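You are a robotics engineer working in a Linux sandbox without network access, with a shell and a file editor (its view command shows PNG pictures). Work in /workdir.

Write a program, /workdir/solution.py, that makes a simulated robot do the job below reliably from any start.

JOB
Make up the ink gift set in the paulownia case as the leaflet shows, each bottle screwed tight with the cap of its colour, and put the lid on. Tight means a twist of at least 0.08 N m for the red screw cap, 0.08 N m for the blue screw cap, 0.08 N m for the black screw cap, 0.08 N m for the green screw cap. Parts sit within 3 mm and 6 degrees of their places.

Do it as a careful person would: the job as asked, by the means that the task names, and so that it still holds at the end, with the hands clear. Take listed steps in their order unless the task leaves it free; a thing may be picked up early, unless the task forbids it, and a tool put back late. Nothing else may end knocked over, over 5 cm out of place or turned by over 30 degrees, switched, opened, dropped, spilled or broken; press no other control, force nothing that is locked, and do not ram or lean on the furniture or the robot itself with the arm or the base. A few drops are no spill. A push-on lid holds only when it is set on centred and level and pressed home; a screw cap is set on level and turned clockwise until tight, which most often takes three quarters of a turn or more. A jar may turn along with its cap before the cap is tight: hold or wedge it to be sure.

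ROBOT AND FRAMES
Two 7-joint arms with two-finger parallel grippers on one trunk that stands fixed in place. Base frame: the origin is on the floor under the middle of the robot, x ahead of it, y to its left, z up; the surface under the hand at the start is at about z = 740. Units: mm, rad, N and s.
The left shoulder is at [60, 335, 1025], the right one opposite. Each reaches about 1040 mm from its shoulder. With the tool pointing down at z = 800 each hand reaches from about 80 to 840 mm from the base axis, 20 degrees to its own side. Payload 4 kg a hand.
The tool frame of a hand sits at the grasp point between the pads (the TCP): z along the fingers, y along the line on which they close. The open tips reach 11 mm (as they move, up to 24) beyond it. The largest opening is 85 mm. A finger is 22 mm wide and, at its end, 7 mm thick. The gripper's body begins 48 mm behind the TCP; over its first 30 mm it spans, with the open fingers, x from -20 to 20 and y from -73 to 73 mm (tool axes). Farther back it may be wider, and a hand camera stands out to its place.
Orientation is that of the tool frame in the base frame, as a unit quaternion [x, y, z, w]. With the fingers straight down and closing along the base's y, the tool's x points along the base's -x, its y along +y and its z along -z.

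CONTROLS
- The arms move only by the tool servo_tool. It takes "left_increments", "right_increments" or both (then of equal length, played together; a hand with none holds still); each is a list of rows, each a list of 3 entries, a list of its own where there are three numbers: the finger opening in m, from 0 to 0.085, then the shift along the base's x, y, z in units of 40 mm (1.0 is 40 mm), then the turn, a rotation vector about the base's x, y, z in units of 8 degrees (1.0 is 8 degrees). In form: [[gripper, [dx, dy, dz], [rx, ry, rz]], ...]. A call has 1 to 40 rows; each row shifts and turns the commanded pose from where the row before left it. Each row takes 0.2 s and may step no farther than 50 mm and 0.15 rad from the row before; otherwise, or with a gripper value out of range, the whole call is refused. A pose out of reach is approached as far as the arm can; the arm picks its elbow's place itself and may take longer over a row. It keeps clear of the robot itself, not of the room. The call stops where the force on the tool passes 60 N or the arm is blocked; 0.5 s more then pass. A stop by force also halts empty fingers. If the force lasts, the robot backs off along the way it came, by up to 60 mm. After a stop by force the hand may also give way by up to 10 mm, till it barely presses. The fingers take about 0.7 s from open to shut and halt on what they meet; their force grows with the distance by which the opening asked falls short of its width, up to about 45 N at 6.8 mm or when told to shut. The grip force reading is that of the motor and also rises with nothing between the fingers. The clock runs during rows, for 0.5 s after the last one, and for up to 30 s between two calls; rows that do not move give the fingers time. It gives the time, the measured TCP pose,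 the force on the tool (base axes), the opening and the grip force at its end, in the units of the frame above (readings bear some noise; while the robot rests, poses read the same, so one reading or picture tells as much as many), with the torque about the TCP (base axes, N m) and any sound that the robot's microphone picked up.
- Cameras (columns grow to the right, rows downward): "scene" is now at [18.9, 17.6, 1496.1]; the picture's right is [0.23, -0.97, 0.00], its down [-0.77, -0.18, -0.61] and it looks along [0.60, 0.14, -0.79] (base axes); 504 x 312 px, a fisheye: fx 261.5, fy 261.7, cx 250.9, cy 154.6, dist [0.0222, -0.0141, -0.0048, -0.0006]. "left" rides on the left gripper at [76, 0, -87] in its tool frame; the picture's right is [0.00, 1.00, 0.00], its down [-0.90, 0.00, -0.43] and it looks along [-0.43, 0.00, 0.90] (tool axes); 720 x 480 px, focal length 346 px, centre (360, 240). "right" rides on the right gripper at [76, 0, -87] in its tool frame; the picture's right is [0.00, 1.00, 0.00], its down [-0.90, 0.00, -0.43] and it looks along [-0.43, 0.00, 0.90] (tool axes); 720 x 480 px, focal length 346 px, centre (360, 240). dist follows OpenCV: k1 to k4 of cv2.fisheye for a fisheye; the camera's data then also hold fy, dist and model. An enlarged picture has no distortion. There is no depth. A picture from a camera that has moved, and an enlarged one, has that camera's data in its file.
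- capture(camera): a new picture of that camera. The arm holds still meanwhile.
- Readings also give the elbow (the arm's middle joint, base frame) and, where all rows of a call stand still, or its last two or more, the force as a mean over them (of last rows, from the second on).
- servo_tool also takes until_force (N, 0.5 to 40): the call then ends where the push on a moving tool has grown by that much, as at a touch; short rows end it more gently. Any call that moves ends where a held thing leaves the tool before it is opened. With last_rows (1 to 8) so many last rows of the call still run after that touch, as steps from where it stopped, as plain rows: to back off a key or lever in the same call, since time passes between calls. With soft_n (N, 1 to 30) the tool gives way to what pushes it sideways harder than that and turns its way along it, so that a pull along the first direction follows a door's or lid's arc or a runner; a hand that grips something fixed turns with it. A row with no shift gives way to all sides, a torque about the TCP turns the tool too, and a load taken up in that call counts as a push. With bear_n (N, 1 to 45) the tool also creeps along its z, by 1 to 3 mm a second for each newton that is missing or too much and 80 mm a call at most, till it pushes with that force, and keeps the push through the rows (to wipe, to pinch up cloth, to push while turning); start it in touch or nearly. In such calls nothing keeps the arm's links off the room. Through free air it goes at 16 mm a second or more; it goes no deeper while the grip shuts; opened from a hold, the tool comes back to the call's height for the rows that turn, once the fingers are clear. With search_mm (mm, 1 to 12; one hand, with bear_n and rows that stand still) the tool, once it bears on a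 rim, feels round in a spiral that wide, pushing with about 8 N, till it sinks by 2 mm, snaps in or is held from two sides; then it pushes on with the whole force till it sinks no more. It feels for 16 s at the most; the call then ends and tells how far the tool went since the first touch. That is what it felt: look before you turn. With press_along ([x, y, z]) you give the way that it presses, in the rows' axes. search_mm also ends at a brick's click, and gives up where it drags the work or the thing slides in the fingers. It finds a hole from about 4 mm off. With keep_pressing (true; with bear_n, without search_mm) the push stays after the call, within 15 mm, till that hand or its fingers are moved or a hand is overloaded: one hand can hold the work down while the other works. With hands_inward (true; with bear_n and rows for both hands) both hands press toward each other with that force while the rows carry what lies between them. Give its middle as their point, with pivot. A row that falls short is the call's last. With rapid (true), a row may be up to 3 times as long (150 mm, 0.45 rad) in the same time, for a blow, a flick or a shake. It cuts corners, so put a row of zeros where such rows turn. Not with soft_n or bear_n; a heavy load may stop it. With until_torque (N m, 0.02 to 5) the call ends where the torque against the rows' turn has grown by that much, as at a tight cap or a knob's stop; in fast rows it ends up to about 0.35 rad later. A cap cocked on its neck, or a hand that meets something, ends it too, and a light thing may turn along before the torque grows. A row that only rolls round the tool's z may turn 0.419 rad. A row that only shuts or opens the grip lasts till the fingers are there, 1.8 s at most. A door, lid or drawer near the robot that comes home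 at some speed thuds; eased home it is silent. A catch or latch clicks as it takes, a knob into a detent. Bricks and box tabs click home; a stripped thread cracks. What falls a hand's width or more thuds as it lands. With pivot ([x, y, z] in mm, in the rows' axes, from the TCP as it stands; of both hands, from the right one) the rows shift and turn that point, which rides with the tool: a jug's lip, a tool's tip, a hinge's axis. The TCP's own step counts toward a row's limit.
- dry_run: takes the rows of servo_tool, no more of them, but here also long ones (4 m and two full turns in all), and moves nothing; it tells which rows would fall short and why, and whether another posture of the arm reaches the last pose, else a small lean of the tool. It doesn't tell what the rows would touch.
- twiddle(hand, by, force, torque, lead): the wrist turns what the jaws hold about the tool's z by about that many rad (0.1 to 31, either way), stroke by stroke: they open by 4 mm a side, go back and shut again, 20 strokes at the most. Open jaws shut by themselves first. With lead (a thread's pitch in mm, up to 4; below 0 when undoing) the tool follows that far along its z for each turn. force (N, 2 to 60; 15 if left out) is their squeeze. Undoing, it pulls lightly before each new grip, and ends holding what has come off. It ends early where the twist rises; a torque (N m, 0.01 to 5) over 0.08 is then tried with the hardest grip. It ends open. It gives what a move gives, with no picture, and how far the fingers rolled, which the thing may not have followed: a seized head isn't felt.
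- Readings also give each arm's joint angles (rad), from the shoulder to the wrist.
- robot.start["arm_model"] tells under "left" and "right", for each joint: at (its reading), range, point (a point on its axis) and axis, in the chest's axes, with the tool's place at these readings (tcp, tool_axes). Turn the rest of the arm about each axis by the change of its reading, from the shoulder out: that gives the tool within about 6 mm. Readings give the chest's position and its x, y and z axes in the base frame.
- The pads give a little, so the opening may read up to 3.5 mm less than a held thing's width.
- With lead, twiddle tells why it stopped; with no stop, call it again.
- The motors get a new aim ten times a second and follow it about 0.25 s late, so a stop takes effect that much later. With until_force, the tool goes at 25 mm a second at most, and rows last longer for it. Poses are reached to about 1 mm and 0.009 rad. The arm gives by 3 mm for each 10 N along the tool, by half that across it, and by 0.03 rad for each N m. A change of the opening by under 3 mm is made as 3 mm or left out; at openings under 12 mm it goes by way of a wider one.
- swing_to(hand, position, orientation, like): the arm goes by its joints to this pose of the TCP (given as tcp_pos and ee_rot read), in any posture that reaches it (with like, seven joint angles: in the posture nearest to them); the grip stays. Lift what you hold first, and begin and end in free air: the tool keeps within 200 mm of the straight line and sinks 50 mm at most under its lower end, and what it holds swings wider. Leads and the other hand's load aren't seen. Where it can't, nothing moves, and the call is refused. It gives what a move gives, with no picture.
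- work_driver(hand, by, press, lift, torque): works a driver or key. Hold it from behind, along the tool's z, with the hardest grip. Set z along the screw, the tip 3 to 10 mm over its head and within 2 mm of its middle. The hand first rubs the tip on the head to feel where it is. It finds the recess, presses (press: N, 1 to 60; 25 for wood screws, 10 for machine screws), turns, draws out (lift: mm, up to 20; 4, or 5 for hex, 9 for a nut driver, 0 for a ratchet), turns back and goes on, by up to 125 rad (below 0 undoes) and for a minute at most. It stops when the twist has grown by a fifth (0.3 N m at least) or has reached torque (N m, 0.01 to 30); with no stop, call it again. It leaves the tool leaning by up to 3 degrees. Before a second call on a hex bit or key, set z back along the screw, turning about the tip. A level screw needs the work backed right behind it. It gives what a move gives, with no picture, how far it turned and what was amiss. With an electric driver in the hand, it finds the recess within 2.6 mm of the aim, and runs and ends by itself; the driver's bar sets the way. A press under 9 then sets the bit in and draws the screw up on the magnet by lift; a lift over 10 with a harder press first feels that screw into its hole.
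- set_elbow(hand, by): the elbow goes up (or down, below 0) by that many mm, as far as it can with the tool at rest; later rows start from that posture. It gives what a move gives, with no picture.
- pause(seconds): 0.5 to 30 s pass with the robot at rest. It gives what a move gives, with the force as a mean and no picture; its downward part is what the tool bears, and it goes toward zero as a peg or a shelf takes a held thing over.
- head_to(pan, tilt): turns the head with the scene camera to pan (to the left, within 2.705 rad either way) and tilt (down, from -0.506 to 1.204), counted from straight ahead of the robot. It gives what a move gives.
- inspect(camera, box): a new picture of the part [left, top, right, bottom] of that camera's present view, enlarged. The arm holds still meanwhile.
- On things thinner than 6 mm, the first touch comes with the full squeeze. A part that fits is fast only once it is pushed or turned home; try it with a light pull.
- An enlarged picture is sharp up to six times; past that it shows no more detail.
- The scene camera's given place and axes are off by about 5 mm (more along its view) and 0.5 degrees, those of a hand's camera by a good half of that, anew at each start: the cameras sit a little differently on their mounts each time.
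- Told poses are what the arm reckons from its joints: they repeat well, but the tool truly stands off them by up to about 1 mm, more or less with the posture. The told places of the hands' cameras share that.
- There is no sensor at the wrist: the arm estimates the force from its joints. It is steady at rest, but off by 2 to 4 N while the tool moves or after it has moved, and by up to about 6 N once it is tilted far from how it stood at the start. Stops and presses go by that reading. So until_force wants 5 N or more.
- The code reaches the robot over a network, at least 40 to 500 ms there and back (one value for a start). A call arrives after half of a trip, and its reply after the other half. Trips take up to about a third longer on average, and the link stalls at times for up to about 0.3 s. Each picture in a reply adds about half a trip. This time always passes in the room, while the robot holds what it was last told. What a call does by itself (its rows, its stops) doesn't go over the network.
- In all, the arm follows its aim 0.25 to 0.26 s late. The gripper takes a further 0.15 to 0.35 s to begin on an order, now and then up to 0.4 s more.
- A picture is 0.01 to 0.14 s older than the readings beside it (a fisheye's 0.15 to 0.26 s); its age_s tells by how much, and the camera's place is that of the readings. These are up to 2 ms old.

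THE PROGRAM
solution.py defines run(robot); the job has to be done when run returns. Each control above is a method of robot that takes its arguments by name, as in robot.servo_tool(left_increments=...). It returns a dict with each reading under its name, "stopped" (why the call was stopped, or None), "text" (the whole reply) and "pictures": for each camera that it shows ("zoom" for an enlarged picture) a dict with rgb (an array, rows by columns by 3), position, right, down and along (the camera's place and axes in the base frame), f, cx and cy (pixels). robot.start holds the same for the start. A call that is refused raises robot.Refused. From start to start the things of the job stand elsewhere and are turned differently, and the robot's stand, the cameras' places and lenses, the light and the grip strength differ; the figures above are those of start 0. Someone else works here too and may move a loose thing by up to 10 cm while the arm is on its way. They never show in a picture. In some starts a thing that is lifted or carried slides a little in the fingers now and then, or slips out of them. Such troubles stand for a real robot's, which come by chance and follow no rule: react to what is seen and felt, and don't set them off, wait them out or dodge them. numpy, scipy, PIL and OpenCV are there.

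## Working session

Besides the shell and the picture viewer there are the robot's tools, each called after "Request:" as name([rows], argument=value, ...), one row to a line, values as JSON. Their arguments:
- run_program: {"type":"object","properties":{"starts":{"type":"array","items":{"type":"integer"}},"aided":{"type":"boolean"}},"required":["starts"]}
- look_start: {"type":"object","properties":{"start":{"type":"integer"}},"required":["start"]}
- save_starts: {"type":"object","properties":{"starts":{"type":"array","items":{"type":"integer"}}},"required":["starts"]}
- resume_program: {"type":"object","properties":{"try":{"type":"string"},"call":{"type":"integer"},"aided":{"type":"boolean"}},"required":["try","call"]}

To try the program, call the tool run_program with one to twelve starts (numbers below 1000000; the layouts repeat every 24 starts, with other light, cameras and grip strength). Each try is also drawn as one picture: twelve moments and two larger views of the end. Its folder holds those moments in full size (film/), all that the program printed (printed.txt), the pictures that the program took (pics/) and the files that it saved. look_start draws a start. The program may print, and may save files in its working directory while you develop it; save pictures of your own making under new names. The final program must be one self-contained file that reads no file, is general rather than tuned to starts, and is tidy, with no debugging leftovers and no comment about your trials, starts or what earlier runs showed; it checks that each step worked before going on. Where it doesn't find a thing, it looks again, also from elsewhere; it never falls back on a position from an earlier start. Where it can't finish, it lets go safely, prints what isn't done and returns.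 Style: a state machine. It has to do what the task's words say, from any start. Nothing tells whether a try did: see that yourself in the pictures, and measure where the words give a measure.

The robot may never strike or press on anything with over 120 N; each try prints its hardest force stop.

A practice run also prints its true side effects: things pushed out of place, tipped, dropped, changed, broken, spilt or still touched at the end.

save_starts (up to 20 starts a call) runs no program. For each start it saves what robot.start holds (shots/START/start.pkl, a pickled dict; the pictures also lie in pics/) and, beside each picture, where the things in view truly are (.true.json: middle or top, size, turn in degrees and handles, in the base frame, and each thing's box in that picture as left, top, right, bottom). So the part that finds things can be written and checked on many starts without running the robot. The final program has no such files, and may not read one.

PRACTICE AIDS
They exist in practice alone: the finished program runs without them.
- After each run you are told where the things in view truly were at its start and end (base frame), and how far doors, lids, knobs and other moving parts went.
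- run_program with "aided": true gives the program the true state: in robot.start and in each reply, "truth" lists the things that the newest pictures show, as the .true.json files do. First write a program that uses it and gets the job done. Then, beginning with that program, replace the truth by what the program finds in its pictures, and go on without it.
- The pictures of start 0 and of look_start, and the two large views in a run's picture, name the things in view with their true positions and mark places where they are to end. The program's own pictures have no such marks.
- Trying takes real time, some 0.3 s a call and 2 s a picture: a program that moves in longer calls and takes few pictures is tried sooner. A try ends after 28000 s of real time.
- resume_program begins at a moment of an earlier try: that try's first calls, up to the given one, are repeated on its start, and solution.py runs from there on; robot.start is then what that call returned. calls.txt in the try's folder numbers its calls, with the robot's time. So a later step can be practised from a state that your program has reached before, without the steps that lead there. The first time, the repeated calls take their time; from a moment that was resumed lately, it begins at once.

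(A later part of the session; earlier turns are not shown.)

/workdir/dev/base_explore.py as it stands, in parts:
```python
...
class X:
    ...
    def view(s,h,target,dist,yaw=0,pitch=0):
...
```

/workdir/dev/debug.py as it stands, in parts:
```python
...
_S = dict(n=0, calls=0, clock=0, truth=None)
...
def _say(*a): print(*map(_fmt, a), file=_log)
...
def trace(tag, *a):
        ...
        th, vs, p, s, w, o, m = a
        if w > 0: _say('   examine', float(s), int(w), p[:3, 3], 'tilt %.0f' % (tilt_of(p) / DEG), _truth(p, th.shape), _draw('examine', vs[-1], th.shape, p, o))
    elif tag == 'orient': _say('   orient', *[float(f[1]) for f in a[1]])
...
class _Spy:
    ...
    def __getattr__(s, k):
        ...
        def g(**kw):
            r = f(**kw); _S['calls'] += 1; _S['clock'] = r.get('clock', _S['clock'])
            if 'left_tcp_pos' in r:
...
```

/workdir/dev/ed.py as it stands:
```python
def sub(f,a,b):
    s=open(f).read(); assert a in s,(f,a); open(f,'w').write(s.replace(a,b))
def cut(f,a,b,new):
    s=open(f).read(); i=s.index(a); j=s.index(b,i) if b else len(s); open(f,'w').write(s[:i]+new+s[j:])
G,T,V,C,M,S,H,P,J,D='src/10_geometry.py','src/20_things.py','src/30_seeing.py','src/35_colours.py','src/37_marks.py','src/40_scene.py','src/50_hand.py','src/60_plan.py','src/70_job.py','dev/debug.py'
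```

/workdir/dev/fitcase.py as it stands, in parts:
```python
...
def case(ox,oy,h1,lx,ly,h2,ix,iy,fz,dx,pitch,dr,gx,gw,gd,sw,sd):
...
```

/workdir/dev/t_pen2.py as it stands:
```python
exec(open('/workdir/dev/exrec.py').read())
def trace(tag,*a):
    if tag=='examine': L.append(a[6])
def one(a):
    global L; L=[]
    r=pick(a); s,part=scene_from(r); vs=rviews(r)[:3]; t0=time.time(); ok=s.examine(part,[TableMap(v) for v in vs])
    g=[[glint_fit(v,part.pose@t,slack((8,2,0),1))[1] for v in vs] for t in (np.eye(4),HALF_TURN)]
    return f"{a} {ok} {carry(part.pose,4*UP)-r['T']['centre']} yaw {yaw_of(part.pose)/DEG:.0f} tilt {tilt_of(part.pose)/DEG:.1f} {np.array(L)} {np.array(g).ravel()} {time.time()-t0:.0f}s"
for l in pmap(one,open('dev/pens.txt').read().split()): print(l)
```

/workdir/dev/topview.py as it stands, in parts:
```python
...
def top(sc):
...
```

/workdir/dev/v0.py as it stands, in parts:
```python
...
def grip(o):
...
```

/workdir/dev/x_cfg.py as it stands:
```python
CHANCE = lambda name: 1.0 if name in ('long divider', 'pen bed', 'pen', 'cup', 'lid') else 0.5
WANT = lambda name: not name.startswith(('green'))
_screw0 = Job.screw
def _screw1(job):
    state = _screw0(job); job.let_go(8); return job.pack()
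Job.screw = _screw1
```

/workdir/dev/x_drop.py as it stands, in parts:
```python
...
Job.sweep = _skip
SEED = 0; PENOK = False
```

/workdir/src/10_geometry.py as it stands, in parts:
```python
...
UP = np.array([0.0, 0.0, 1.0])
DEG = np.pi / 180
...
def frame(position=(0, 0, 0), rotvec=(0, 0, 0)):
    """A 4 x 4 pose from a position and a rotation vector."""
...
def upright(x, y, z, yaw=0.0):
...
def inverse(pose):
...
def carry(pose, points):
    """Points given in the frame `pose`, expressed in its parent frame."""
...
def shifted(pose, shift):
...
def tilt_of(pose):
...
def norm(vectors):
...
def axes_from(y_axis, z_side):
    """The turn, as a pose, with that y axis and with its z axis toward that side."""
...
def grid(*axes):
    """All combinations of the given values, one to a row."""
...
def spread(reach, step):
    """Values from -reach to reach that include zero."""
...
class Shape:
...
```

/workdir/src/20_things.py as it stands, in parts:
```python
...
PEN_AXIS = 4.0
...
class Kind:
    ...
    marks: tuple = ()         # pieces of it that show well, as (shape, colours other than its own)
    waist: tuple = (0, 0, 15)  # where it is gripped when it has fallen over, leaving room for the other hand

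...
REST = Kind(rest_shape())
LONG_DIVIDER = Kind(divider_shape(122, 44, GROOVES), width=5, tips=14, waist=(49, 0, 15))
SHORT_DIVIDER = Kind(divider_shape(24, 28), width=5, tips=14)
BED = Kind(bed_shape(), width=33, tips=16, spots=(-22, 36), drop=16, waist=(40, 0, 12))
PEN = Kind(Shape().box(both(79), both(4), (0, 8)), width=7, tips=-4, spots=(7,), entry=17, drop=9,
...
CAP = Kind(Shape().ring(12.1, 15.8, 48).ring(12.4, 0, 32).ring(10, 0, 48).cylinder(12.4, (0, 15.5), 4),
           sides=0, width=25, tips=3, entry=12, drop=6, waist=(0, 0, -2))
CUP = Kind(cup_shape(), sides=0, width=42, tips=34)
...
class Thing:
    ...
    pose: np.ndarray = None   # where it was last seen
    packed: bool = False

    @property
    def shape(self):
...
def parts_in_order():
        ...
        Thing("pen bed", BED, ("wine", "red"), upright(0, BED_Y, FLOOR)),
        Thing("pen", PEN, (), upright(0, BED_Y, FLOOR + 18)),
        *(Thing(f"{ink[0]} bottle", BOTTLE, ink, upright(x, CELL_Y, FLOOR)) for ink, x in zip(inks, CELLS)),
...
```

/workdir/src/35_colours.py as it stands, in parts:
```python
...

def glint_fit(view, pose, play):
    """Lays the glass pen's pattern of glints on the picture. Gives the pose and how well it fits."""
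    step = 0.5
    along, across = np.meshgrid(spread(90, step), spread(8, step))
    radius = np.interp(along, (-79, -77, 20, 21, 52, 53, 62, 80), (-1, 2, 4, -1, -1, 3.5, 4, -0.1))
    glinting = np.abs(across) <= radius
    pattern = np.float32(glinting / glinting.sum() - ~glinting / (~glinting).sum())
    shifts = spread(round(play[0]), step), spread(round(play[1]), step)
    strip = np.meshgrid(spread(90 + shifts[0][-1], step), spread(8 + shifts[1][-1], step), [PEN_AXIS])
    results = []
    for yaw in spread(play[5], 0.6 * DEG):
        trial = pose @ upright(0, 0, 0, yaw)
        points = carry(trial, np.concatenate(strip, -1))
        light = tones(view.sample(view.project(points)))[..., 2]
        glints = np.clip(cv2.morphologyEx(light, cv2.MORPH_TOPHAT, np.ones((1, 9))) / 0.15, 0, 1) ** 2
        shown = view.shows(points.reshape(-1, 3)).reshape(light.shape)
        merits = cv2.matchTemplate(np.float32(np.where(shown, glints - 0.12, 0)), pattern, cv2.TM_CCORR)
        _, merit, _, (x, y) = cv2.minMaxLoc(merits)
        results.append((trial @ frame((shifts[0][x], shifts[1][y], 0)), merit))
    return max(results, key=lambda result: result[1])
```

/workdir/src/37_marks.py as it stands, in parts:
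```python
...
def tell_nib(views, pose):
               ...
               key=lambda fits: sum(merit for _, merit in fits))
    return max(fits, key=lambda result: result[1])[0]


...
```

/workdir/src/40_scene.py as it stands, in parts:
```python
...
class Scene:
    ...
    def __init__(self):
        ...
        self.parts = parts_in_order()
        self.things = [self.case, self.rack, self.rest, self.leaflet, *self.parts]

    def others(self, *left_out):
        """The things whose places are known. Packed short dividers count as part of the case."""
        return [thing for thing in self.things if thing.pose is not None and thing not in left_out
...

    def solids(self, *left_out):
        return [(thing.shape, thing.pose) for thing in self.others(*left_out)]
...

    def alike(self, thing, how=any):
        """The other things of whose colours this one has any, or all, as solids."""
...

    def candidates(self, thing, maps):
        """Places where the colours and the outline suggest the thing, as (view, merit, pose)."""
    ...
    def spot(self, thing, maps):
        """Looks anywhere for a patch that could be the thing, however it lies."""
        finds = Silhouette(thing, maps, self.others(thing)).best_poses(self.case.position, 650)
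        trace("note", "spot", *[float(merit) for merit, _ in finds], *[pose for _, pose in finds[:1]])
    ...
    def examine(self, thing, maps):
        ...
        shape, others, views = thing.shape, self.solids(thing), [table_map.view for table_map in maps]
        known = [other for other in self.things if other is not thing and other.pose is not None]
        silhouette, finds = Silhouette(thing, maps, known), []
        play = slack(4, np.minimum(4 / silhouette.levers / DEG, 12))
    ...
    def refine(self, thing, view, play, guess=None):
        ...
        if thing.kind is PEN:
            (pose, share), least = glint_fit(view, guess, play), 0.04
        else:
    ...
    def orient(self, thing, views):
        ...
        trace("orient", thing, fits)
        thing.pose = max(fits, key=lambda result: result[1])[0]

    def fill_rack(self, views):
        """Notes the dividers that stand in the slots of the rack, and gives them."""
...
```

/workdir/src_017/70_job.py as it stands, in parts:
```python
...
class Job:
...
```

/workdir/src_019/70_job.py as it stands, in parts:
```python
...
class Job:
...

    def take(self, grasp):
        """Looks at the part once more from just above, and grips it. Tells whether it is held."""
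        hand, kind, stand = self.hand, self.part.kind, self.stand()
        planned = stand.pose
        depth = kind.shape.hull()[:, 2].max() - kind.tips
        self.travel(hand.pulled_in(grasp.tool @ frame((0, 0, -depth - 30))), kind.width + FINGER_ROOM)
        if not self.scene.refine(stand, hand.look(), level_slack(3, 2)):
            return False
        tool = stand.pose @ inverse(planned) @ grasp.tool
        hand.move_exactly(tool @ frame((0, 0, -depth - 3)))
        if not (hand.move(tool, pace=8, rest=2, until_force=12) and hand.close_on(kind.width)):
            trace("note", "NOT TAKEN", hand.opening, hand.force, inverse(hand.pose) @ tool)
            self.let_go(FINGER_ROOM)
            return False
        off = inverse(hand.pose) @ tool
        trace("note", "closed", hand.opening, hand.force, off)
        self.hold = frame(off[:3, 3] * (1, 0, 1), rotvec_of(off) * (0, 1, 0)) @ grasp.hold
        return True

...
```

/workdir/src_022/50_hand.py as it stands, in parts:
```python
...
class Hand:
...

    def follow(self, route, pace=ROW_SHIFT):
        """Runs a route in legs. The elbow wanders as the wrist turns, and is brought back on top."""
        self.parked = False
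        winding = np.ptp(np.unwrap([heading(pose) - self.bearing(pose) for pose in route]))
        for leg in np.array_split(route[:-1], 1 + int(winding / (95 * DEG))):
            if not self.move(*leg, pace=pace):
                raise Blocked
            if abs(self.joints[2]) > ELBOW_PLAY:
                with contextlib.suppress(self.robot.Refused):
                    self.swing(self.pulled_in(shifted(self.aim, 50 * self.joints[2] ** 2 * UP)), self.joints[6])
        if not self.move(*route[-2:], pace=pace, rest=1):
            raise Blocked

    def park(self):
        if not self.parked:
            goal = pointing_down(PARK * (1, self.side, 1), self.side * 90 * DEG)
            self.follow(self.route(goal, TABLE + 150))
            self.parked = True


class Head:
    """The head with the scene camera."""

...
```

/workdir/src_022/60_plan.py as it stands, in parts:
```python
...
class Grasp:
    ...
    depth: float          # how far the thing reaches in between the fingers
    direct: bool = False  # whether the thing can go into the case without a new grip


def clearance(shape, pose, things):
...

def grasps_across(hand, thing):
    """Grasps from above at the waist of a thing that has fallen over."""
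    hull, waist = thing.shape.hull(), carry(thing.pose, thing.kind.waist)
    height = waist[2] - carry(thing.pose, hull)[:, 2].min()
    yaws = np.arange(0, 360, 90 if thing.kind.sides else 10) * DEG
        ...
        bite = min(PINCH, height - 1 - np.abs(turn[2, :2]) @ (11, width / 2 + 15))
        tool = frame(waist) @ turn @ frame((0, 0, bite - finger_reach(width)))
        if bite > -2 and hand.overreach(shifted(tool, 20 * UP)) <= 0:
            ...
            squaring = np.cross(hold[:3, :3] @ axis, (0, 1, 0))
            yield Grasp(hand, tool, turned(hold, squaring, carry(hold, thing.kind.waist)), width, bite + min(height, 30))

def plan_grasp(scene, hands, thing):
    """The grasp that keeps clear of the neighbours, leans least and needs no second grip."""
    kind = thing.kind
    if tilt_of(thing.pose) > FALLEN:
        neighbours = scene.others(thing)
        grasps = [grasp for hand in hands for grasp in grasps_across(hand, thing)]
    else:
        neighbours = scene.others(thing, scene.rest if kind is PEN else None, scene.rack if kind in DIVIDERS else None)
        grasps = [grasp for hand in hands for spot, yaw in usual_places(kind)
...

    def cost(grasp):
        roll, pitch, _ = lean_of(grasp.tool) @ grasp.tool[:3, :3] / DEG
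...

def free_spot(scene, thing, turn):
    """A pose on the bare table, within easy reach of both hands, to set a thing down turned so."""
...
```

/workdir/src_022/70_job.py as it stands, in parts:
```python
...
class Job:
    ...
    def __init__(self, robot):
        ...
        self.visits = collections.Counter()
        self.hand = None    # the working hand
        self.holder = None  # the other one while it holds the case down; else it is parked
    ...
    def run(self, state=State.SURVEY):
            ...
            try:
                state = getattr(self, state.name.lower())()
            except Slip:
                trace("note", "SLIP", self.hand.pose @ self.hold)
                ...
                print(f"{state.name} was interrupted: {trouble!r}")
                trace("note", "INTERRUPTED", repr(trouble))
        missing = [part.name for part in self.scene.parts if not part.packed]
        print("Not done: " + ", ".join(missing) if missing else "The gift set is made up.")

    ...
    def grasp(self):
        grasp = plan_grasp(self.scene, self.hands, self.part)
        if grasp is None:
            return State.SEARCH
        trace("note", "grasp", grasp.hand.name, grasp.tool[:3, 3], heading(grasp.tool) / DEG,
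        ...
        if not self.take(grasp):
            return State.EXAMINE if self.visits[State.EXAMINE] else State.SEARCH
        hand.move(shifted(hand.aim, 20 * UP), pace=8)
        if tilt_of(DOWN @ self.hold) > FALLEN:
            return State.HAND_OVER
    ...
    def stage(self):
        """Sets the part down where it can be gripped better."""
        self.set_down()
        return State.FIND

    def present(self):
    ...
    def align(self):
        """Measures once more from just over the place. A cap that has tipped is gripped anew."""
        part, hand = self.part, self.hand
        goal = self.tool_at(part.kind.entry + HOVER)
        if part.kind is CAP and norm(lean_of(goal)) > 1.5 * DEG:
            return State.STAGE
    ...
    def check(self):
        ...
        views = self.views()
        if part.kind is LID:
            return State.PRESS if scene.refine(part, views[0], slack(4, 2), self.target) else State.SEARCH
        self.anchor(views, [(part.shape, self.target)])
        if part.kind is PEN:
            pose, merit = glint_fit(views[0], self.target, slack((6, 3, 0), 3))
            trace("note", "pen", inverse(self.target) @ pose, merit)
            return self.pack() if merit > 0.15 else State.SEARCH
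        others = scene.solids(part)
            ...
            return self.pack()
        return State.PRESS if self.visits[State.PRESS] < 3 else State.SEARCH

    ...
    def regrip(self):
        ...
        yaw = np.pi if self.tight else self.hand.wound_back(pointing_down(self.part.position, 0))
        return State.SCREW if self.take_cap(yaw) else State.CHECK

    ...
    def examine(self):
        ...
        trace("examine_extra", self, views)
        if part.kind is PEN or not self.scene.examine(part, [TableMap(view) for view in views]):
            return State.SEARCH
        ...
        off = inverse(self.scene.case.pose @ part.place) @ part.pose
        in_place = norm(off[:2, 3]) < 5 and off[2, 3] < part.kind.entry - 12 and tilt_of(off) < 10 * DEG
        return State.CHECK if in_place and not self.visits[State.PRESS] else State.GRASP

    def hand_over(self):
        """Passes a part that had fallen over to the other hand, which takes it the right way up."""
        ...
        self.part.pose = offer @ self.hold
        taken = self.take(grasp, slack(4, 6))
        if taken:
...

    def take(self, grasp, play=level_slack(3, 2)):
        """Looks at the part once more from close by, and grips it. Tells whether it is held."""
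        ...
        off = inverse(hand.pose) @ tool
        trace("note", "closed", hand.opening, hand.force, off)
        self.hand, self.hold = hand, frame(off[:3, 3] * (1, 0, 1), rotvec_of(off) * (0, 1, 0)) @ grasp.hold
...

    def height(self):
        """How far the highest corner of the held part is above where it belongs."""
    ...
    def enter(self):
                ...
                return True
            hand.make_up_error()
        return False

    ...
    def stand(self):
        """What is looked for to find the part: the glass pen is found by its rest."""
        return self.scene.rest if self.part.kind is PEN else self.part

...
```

```bash
cd /workdir; export OMP_NUM_THREADS=1 OPENBLAS_NUM_THREADS=1; python3 - <<'E'
exec(open('dev/ed.py').read())
cut(C,"def glint_fit",None,'''def glint_fit(view, pose, play):
    """Lays the glass pen's glints and its pale outline on the picture. Gives the pose and how well the glints fit."""
    step = 0.5
    along, across = np.meshgrid(spread(90, step), spread(8, step))
    body = np.abs(across) <= np.interp(along, (-79, -78, 17, 34, 44, 61, 80, 81), (-1, 2, 4, 5, 3.5, 4, 1, -1))
    patterns = [np.float32(mask / mask.sum() - ~mask / (~mask).sum()) for mask in (body & (abs(along - 31) > 14), body)]
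    shifts = spread(round(play[0]), step), spread(round(play[1]), step)
    strip = np.meshgrid(spread(90 + shifts[0][-1], step), spread(8 + shifts[1][-1], step), [PEN_AXIS])
    results = []
    for yaw in spread(play[5], 0.6 * DEG):
        trial = pose @ upright(0, 0, 0, yaw)
        points = carry(trial, np.concatenate(strip, -1))
        light = tones(view.sample(view.project(points)))[..., 2]
        shown = view.shows(points.reshape(-1, 3)).reshape(light.shape)
        merits = []
        for pattern, span in zip(patterns, ((1, 9), (25, 1))):
            bright = np.clip(cv2.morphologyEx(light, cv2.MORPH_TOPHAT, np.ones(span)) / 0.13, 0, 1) ** 2
            bright = cv2.blur(np.float32(np.where(shown, bright - 0.12, 0)), (9, 1))
            merits.append(cv2.matchTemplate(bright, pattern, cv2.TM_CCORR))
        _, merit, _, (x, y) = cv2.minMaxLoc(sum(merits))
        results.append((merit, trial @ frame((shifts[0][x], shifts[1][y], 0)), float(merits[0][y, x])))
    return max(results, key=lambda result: result[0])[1:]


''')
sub(M,'''    return max(fits, key=lambda result: result[1])[0]
''','''    pose = max(fits, key=lambda result: result[1])[0]
    return pose @ frame((np.median([(inverse(pose) @ other)[0, 3] for other, _ in fits]), 0, 0))
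''')
sub(S,'''            (pose, share), least = glint_fit(view, guess, play), 0.04''','''            (pose, share), least = glint_fit(view, guess, play * (0, 1, 0, 0, 0, 1)), 0.04''')
sub(T,"upright(0, BED_Y, FLOOR + 18)","upright(-2, BED_Y, FLOOR + 18)")
sub(T,"    packed: bool = False\n","    packed: bool = False\n    stand: \"Thing\" = None     # what it is found by, as long as it lies on that\n")
sub(T,"waist: tuple = (0, 0, 15)  # where it is gripped when it has fallen over, leaving room for the other hand","waists: tuple = ((0, 0, 15),)  # where it is gripped when it has fallen over")
sub(T,"waist=(49, 0, 15))","waists=grid((-108, -80, -49, 49, 80, 108), [0], [15]))")
sub(T,"waist=(40, 0, 12))","waists=grid((-100, -70, -40, 40, 70, 100), [0], [12]))")
sub(T,"waist=(0, 0, -2))","waists=((0, 0, -2),))")
sub(S,'''*self.parts]

''','''*self.parts]
        self.of_kind(PEN)[0].stand = self.rest

''')
cut(S,"    def alike(self","    def candidates",'''    def alike(self, thing):
        """The other things that have any of this one's colours, as solids."""
        return [(other.shape, other.pose) for other in self.known(thing) if {*other.colours} & {*thing.colours}]

''')
cut(S,"    def others(self","    def solids",'''    def known(self, *left_out):
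        return [thing for thing in self.things if thing.pose is not None and thing not in left_out]

    def others(self, *left_out):
        """The things that may be in the way. Packed short dividers count as part of the case."""
        return [thing for thing in self.known(*left_out) if not (thing.packed and thing.kind is SHORT_DIVIDER)]

''')
sub(S,"Silhouette(thing, maps, self.others(thing))","Silhouette(thing, maps, self.known(thing))")
sub(S,'''        known = [other for other in self.things if other is not thing and other.pose is not None]
        silhouette, finds = Silhouette(thing, maps, known), []''','''        silhouette, finds = Silhouette(thing, maps, self.known(thing)), []''')
# planning
sub(P,"without a new grip\n","without a new grip\n    room: float = FINGER_ROOM  # by how much the fingers open wider than the thing\n")
sub(P,'''def grasps_across(hand, thing):
    """Grasps from above at the waist of a thing that has fallen over."""
    hull, waist = thing.shape.hull(), carry(thing.pose, thing.kind.waist)
    height = waist[2] -''','''def grasps_across(hand, thing, waist):
    """Grasps from above at a waist of a thing that has fallen over."""
    hull, middle = thing.shape.hull(), carry(thing.pose, waist)
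    height = middle[2] -''')
sub(P,"tool = frame(waist) @ turn","tool = frame(middle) @ turn")
sub(P,"carry(hold, thing.kind.waist))","carry(hold, waist))")
sub(P,"for hand in hands for grasp in grasps_across(hand, thing)]","for hand in hands for waist in kind.waists for grasp in grasps_across(hand, thing, waist)]")
sub(P,'''    kind = thing.kind
    if tilt_of(thing.pose) > FALLEN:''','''    kind, fallen = thing.kind, tilt_of(thing.pose) > FALLEN
    if fallen:''')
sub(P,"scene.rest if kind is PEN else None","thing.stand")
cut(P,"    def cost(grasp):","def free_spot",'''    def gap(grasp):
        return clearance(hand_shape(grasp.width + FINGER_ROOM), grasp.tool, neighbours)

    def cost(grasp):
        roll, pitch, _ = lean_of(grasp.tool) @ grasp.tool[:3, :3] / DEG
        last_joint = grasp.hand.posture(grasp.tool)[6]
        return (max(0.0, 12 - gap(grasp)) ** 2 / 8 + fallen * abs(grasp.hold[0, 3]) / 50
                + abs(pitch) / 4 + abs(roll) + (0 if grasp.direct else 30 if kind.width < 10 else 7)
                + grasp.hand.overreach(grasp.tool) / 100
                + abs(last_joint - (0 if kind.sides == 2 else 2.4)) / 10 + (abs(last_joint) > 2.9))

    for grasp in sorted(grasps, key=cost):
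        if not fallen or any(second_grips(kind, grasp.hold, grasp.width)):
            return dataclasses.replace(grasp, room=FINGER_ROOM if gap(grasp) > 2 else FINGER_ROOM / 2)
    return None


def second_grips(kind, held, width):
    """The usual grips for which a hand that holds the thing so leaves room, as (merit, hold, way up)."""
    in_the_way, shape = hand_shape(width + 8).filling(8), hand_shape(kind.width + FINGER_ROOM)
    ways_up = (np.eye(4), UPSIDE_DOWN) if kind in DIVIDERS else (np.eye(4),)
    for (spot, yaw), way_up, shallower in itertools.product(usual_places(kind), ways_up, (0, 4, 8)):
        hold = frame((0, 0, shallower)) @ usual_grip(kind, spot, yaw)[1]
        gap = shape.distance(carry(hold @ way_up @ inverse(held), in_the_way)).min()
        if gap > 1.8:
            yield min(gap, 8) - 2 * shallower, hold, way_up


def plan_handover(scene, giver, thing, held):
    """Where one hand offers a thing that it holds anyhow, and how the other takes it in the usual grip."""
    kind, taker, giving = thing.kind, giver.other, inverse(held)
    meeting = np.r_[free_spot(scene, thing, np.eye(4))[:2, 3].clip((420, -60), (500, 60)), MEETING_HEIGHT]
    plans = []
    for merit, hold, way_up in second_grips(kind, held, giver.width):
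        taking = inverse(hold @ way_up)
        both_hands = giving[:3] + taking[:3]
        level = axes_from(giver.side * (taking - giving)[:3, 2], 0.05 * giving[:3, 0] - both_hands[:, 2])
        pose = frame(meeting) @ inverse(level)
        direct = kind in DIVIDERS and merit > 0 and reaches_place(taker, thing, hold, scene.case.pose)
        plans.append((merit - abs(taker.posture(pose @ taking)[6]) / 10, pose @ giving,
                      Grasp(taker, pose @ taking, hold, kind.width, kind.depth(), direct)))
    return max(plans, key=lambda plan: plan[0], default=[None] * 3)[1:]


''')
# hand
cut(H,"    def follow(self","    def park",'''    def follow(self, route, pace=ROW_SHIFT):
        """Runs a route in legs. The elbow wanders as the wrist turns or leans, and is brought back on top."""
        self.parked = False
        winding = np.ptp(np.unwrap([heading(pose) - self.bearing(pose) for pose in route]))
        leaning = max(norm(lean_of(pose)) for pose in route)
        legs = np.array_split(route[:-1], 1 + int(winding / (95 * DEG) + 2.5 * leaning ** 2))
        for leg in legs:
            through = self.move(*leg, pace=pace)
            if not through:
                break
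            self.raise_elbow()
        if not (through and self.move(*route[-2:], pace=pace, rest=1)):
            self.move(shifted(self.aim, 25 * UP), pace=12)
            self.raise_elbow()
            raise Blocked

    def raise_elbow(self):
        if abs(self.joints[2]) > ELBOW_PLAY:
            with contextlib.suppress(self.robot.Refused):
                self.swing(self.pulled_in(shifted(self.aim, 50 * self.joints[2] ** 2 * UP)), self.joints[6])

''')
# job
sub(J,"        self.hand = None    # the working hand","        self.last = None    # the state before the present one\n        self.hand = None    # the working hand")
sub(J,'''            try:
                state = getattr(self, state.name.lower())()''','''            present = state
            try:
                state = getattr(self, state.name.lower())()''')
sub(J,'''repr(trouble))
''','''repr(trouble))
            self.last = present
''')
sub(J,"return State.EXAMINE if self.visits[State.EXAMINE] else State.SEARCH\n        hand.move(shifted(hand.aim, 20 * UP), pace=8)\n        if tilt_of(DOWN @ self.hold) > FALLEN:",
 "return State.EXAMINE if self.visits[State.GRASP] > 1 else State.SEARCH\n        hand.move(shifted(hand.aim, 20 * UP), pace=8)\n        if self.askew():")
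sub(J,'''        self.set_down()
        return State.FIND
''','''        self.set_down()
        return State.FIND if tilt_of(self.part.pose) < FALLEN and self.part.kind.width > 10 else State.EXAMINE
''')
sub(J,"A cap that has tipped is gripped anew","What has tipped too far is gripped anew")
sub(J,"if part.kind is CAP and norm(lean_of(goal)) > 1.5 * DEG:","if self.askew(1.5 * DEG if part.kind is CAP else FALLEN):")
sub(J,'''        if part.kind is LID:
            return State.PRESS if scene.refine(part, views[0], slack(4, 2), self.target) else State.SEARCH''','''        if part.kind is LID:
            on = scene.refine(part, views[0], slack(4, 2), self.target)
            return State.PRESS if on and self.last is not State.PRESS else State.EXAMINE''')
sub(J,'''slack((6, 3, 0), 3))
            trace("note", "pen", inverse(self.target) @ pose, merit)
            return self.pack() if merit > 0.15 else State.SEARCH''','''slack((12, 3, 0), 3))
            trace("note", "pen", inverse(self.target) @ pose, merit)
            in_groove = merit > 0.15 and abs((inverse(scene.case.pose) @ pose)[0, 3]) < 6
            return self.pack() if in_groove else State.EXAMINE''')
sub(J,"return State.PRESS if self.visits[State.PRESS] < 3 else State.SEARCH","return State.PRESS if self.last is not State.PRESS or self.visits[State.PRESS] % 2 else State.EXAMINE")
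sub(J,"return State.SCREW if self.take_cap(yaw) else State.CHECK","return State.SCREW if self.take_cap(yaw) else State.EXAMINE")
sub(J,'''        if part.kind is PEN or not self.scene.examine''','''        part.stand = None
        if not self.scene.examine''')
cut(J,"        in_place = norm(off[:2, 3]) < 5","    def hand_over",'''        in_place = norm(off[:2, 3]) < 6 and off[2, 3] < max(part.kind.entry - 12, 9) and tilt_of(off) < 10 * DEG
        front_known = self.visits[State.ALIGN] or part.kind not in (BOTTLE, LONG_DIVIDER)
        return State.CHECK if in_place and front_known and self.last is not State.CHECK else State.GRASP

''')
sub(J,"        if grasp is None:\n            return State.STAGE","        if grasp is None or not self.askew():\n            return State.STAGE")
sub(J,"taken = self.take(grasp, slack(4, 6))","taken = self.take(grasp)")
cut(J,"    def take(self","        trace(\"note\", \"closed\"",'''    def take(self, grasp):
        """Looks at the part once more from close by, and grips it. Tells whether it is held."""
        hand, stand, offered = grasp.hand, self.stand(), grasp.hand.other.loaded
        planned = stand.pose
        near = hand.pulled_in(grasp.tool @ frame((0, 0, -grasp.depth - 30)))
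        self.travel(near, grasp.width + grasp.room, hand)
        if not (self.scene.refine(stand, hand.look(), slack(4, 6) if offered else level_slack(3, 2)) or offered):
            return False
        tool = stand.pose @ inverse(planned) @ grasp.tool
        hand.move_exactly(tool @ frame((0, 0, -grasp.depth - 3)))
        if not hand.move(tool, pace=8, rest=2, until_force=12):
            hand.move(hand.pose @ frame((0, 0, -0.5)), pace=4, rest=1)
        if not ((inverse(hand.pose) @ tool)[2, 3] < min(5.5, grasp.depth - 2) and hand.close_on(grasp.width)):
            trace("note", "NOT TAKEN", hand.opening, hand.force, inverse(hand.pose) @ tool)
            hand.let_go(grasp.width + grasp.room, grasp.depth + 10)
            return False
        off = inverse(hand.pose) @ tool
''')
sub(J,'''    def height(self):''','''    def askew(self, limit=FALLEN):
        return tilt_of(DOWN @ self.hold) > limit

    def height(self):''')
sub(J,'''            hand.make_up_error()
''','''            if self.askew():
                break
            hand.make_up_error()
''')
sub(J,"return self.scene.rest if self.part.kind is PEN else self.part","return self.part.stand or self.part")
sub(D,"if w > 0: _say('   examine', float(s), int(w),","if s > 0.5: _say('   examine', float(m), float(s), int(w),")
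sub(D,"r = f(**kw); _S['calls']","try: r = f(**kw)\n            except s.r.Refused as e: _say('   REFUSED', k, str(e)[:200]); raise\n            _S['calls']")
sub('dev/x_cfg.py',"SEED = 0; PENOK = False","SEED = 1; PENOK = True")
E
cat dev/resume.sh | cut -c1-220; python3 dev/t_pen2.py | cut -c1-150; timeout 400 python3 dev/t_plan.py 2>&1 | tail -5 | cut -c1-200
```

```text
#!/bin/bash
# resume.sh RUN CALL [extras]: dev build that starts from a saved state; prints the call to resume at
cd /workdir; R=$1; N=$2; shift 2
python3 - "$R" "$N" <<'PY'
import sys,pickle,base64
raw=open('/workdir/runs/%s/state%03d.pkl'%(sys.argv[1],int(sys.argv[2])),'rb').read(); st=pickle.loads(raw)
print('state',st['state'],st['part'],'resume at call',st['moved'])
open('/workdir/dev/_resume.py','w').write('''
import base64 as _b64
def _restore(robot):
    st=_pk.loads(_b64.b64decode(%r)); job=Job(robot)
    for t,(p,k) in zip(job.scene.things,st['things']): t.pose,t.packed=p,k
    for h,(e,a,g) in zip(job.hands,st['hands']): h.camera_error,h.aim,h.grip=e,a,g
    job.head.camera_error=st['head']
    for h,f in zip(job.hands,st.get('flags',[('hold' in st['extra'] and h.name==st['hand'],h.name!=st['hand']) for h in job.hands])): h.loaded,h.parked=f
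    job.holder=next((h for h in job.hands if h.name==st.get('holder')),None); job.tight=st.get('tight',0)
    for p in job.scene.packed(): job.scene.pack(p)
    job.hand=next((h for h in job.hands if h.name==st['hand']),None)
    job.part=next((p for p in job.scene.parts if p.name==st['part']),None)
    for h,w in zip(job.hands,st.get('widths',[job.part.kind.width if job.part else 0]*2)): h.width=w
    job.visits.update({State[k]:v-(k==st['state']) for k,v in st.get('visits',{}).items()})
    for k,v in st['extra'].items():
        try: setattr(job,k,v)
        except AttributeError: pass
    return job,State[st['state']]
def _run(robot):
    job,state=_restore(robot); job.run(state)
'''%base64.b64encode(raw))
PY
dev/build.sh dev/_resume.py "$@"
022.24.11 True [0.87 0.67 0.81] yaw -117 tilt 0.0 [1.18 1.16 1.16 1.16 1.13 1.12 1.11 1.08] [0.26 0.21 0.2  0.14 0.15 0.13] 10s
022.25.12 False [-3.06  4.46 71.22] yaw -79 tilt 0.2 [0.37 0.34 0.33 0.31 0.25 0.25 0.22] [-0.    0.02 -0.01 -0.   -0.    0.  ] 9s
022.27.3 True [-0.94 -0.99  0.62] yaw -84 tilt 0.0 [1.14 1.13 1.12 1.11 1.1  1.09 1.06 1.06] [0.2  0.18 0.1  0.12 0.14 0.06] 10s
022.29.3 True [0.28 1.41 1.46] yaw -85 tilt 0.0 [1.23 1.21 1.21 1.2  1.17 1.17 1.16 1.15] [0.19 0.3  0.19 0.14 0.18 0.15] 10s
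022.30.4 True [1.13 1.3  2.69] yaw -97 tilt 0.0 [1.29 1.27 1.27 1.22 1.21 1.18 1.18 1.15] [0.17 0.25 0.16 0.15 0.17 0.12] 10s
022.31.4 True [-0.16 -2.85 -1.1 ] yaw -90 tilt 0.0 [0.58 0.57 0.55 0.55 0.4  0.4  0.39 0.38] [ 0.11  0.09  0.02  0.04 -0.02  0.01] 10s
022.32.6 True [-0.9   6.85  3.36] yaw -83 tilt 0.0 [0.92 0.92 0.88 0.88 0.87 0.87 0.84 0.82] [0.13 0.1  0.08 0.08 0.07 0.06] 10s
022.33.10 True [0.2  1.18 1.93] yaw -91 tilt 0.0 [1.45 1.45 1.44 1.44 1.39 1.39 1.39 1.38] [0.31 0.32 0.3  0.2  0.25 0.22] 10s
022.34.3 True [ 0.06 -2.36  1.16] yaw -95 tilt 0.0 [1.3  1.29 1.29 1.28 1.28 1.28 1.27 1.26] [0.13 0.2  0.19 0.08 0.15 0.14] 10s
022.35.11 True [-0.5   0.21  0.5 ] yaw -89 tilt 0.0 [1.39 1.38 1.36 1.36 1.35 1.35 1.33 1.32] [0.32 0.34 0.29 0.2  0.23 0.21] 10s
019_start17 5.2 l0 l0 l0 l0 l0 r0 r0 l0 l0 l0 l0 r0 r0 r0 r0 r*6 r0
019_start19 6.7 l3 l0 l0 l0 l0 r0 r0 l0 l*3 l0 l0 r0 r*6 r0 r0 r0 r0
019_start20 4.9 l0 l0 l0 l0 l0 r0 l0 l*3 l0 l0 l0 l0 r0 r0 r0 r0 r0
019_start21 5.1 l0 l0 l0 l0 l0 r0 l0 r0 l0 l0 l0 r0 r0 r0 r0 r0 r0
019_start22 5.0 l11 l0 l0 l3 l3 r0 r3 l0 l0 l0 l0 r0 r0 r0 r0 r0 r*12Traceback (most recent call last):
  File "<stdin>", line 214, in <module>
  File "<string>", line 2, in sub
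AssertionError: ('dev/x_cfg.py', 'SEED = 0; PENOK = False')
```

```bash
cd /workdir; ls; ls dev; wc -l src/*; tail -5 dev/x_drop.py; cat dev/x_cfg.py; cat dev/build.sh
```

```text
__pycache__
dev
pics
runs
shots
solution.py
src
src_017
src_019
src_022
start0
view
_resume.py
base_explore.py
build.sh
debug.py
ed.py
exposes.pkl
exrec.py
fitcase.py
fitgen.py
fix1.npy
hard.txt
hard2.txt
layout.py
lg.sh
lib.py
mont.py
montage0.py
pens.txt
reach.py
resume.sh
stats.py
sum.sh
t2.py
t3.py
t_anchor.py
t_cal.py
t_creep.py
t_dims.py
t_ends.py
t_exam.py
t_fk.py
t_gain.py
t_glint.py
t_label.py
t_leaf.py
t_lid.py
t_over.py
t_pen.py
t_pen2.py
t_pen3.py
t_pen4.py
t_pen5.py
t_plan.py
t_refine.py
t_search.py
t_seat.py
t_show.py
t_slide.py
t_spark.py
t_survey.py
t_tones.py
topview.py
v0.py
x_cfg.py
x_drop.py
x_elbow.py
x_screw.py
x_screw2.py
x_stop.py
x_swing.py
x_until_cup.py
   204 src/10_geometry.py
   188 src/20_things.py
   201 src/30_seeing.py
   265 src/35_colours.py
    48 src/37_marks.py
   165 src/40_scene.py
   260 src/50_hand.py
   184 src/60_plan.py
   594 src/70_job.py
  2109 total
Job.finish = lambda job: _skip(job) if job.part else _finish0(job)
Job.search = lambda job: _skip(job) if job.visits[State.SEARCH] > 1 or job.part.kind is PEN and not PENOK else _search0(job)
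Job.examine = lambda job: _skip(job) if job.visits[State.EXAMINE] > 4 else _examine0(job)
Job.sweep = _skip
SEED = 0; PENOK = False
CHANCE = lambda name: 1.0 if name in ('long divider', 'pen bed', 'pen', 'cup', 'lid') else 0.5
WANT = lambda name: not name.startswith(('green'))
_screw0 = Job.screw
def _screw1(job):
    state = _screw0(job); job.let_go(8); return job.pack()
Job.screw = _screw1
#!/bin/bash
# build.sh [extra files]: development build with trace hook
cd /workdir; cat src/*.py dev/debug.py "$@" > solution.py; python3 -m py_compile solution.py
```

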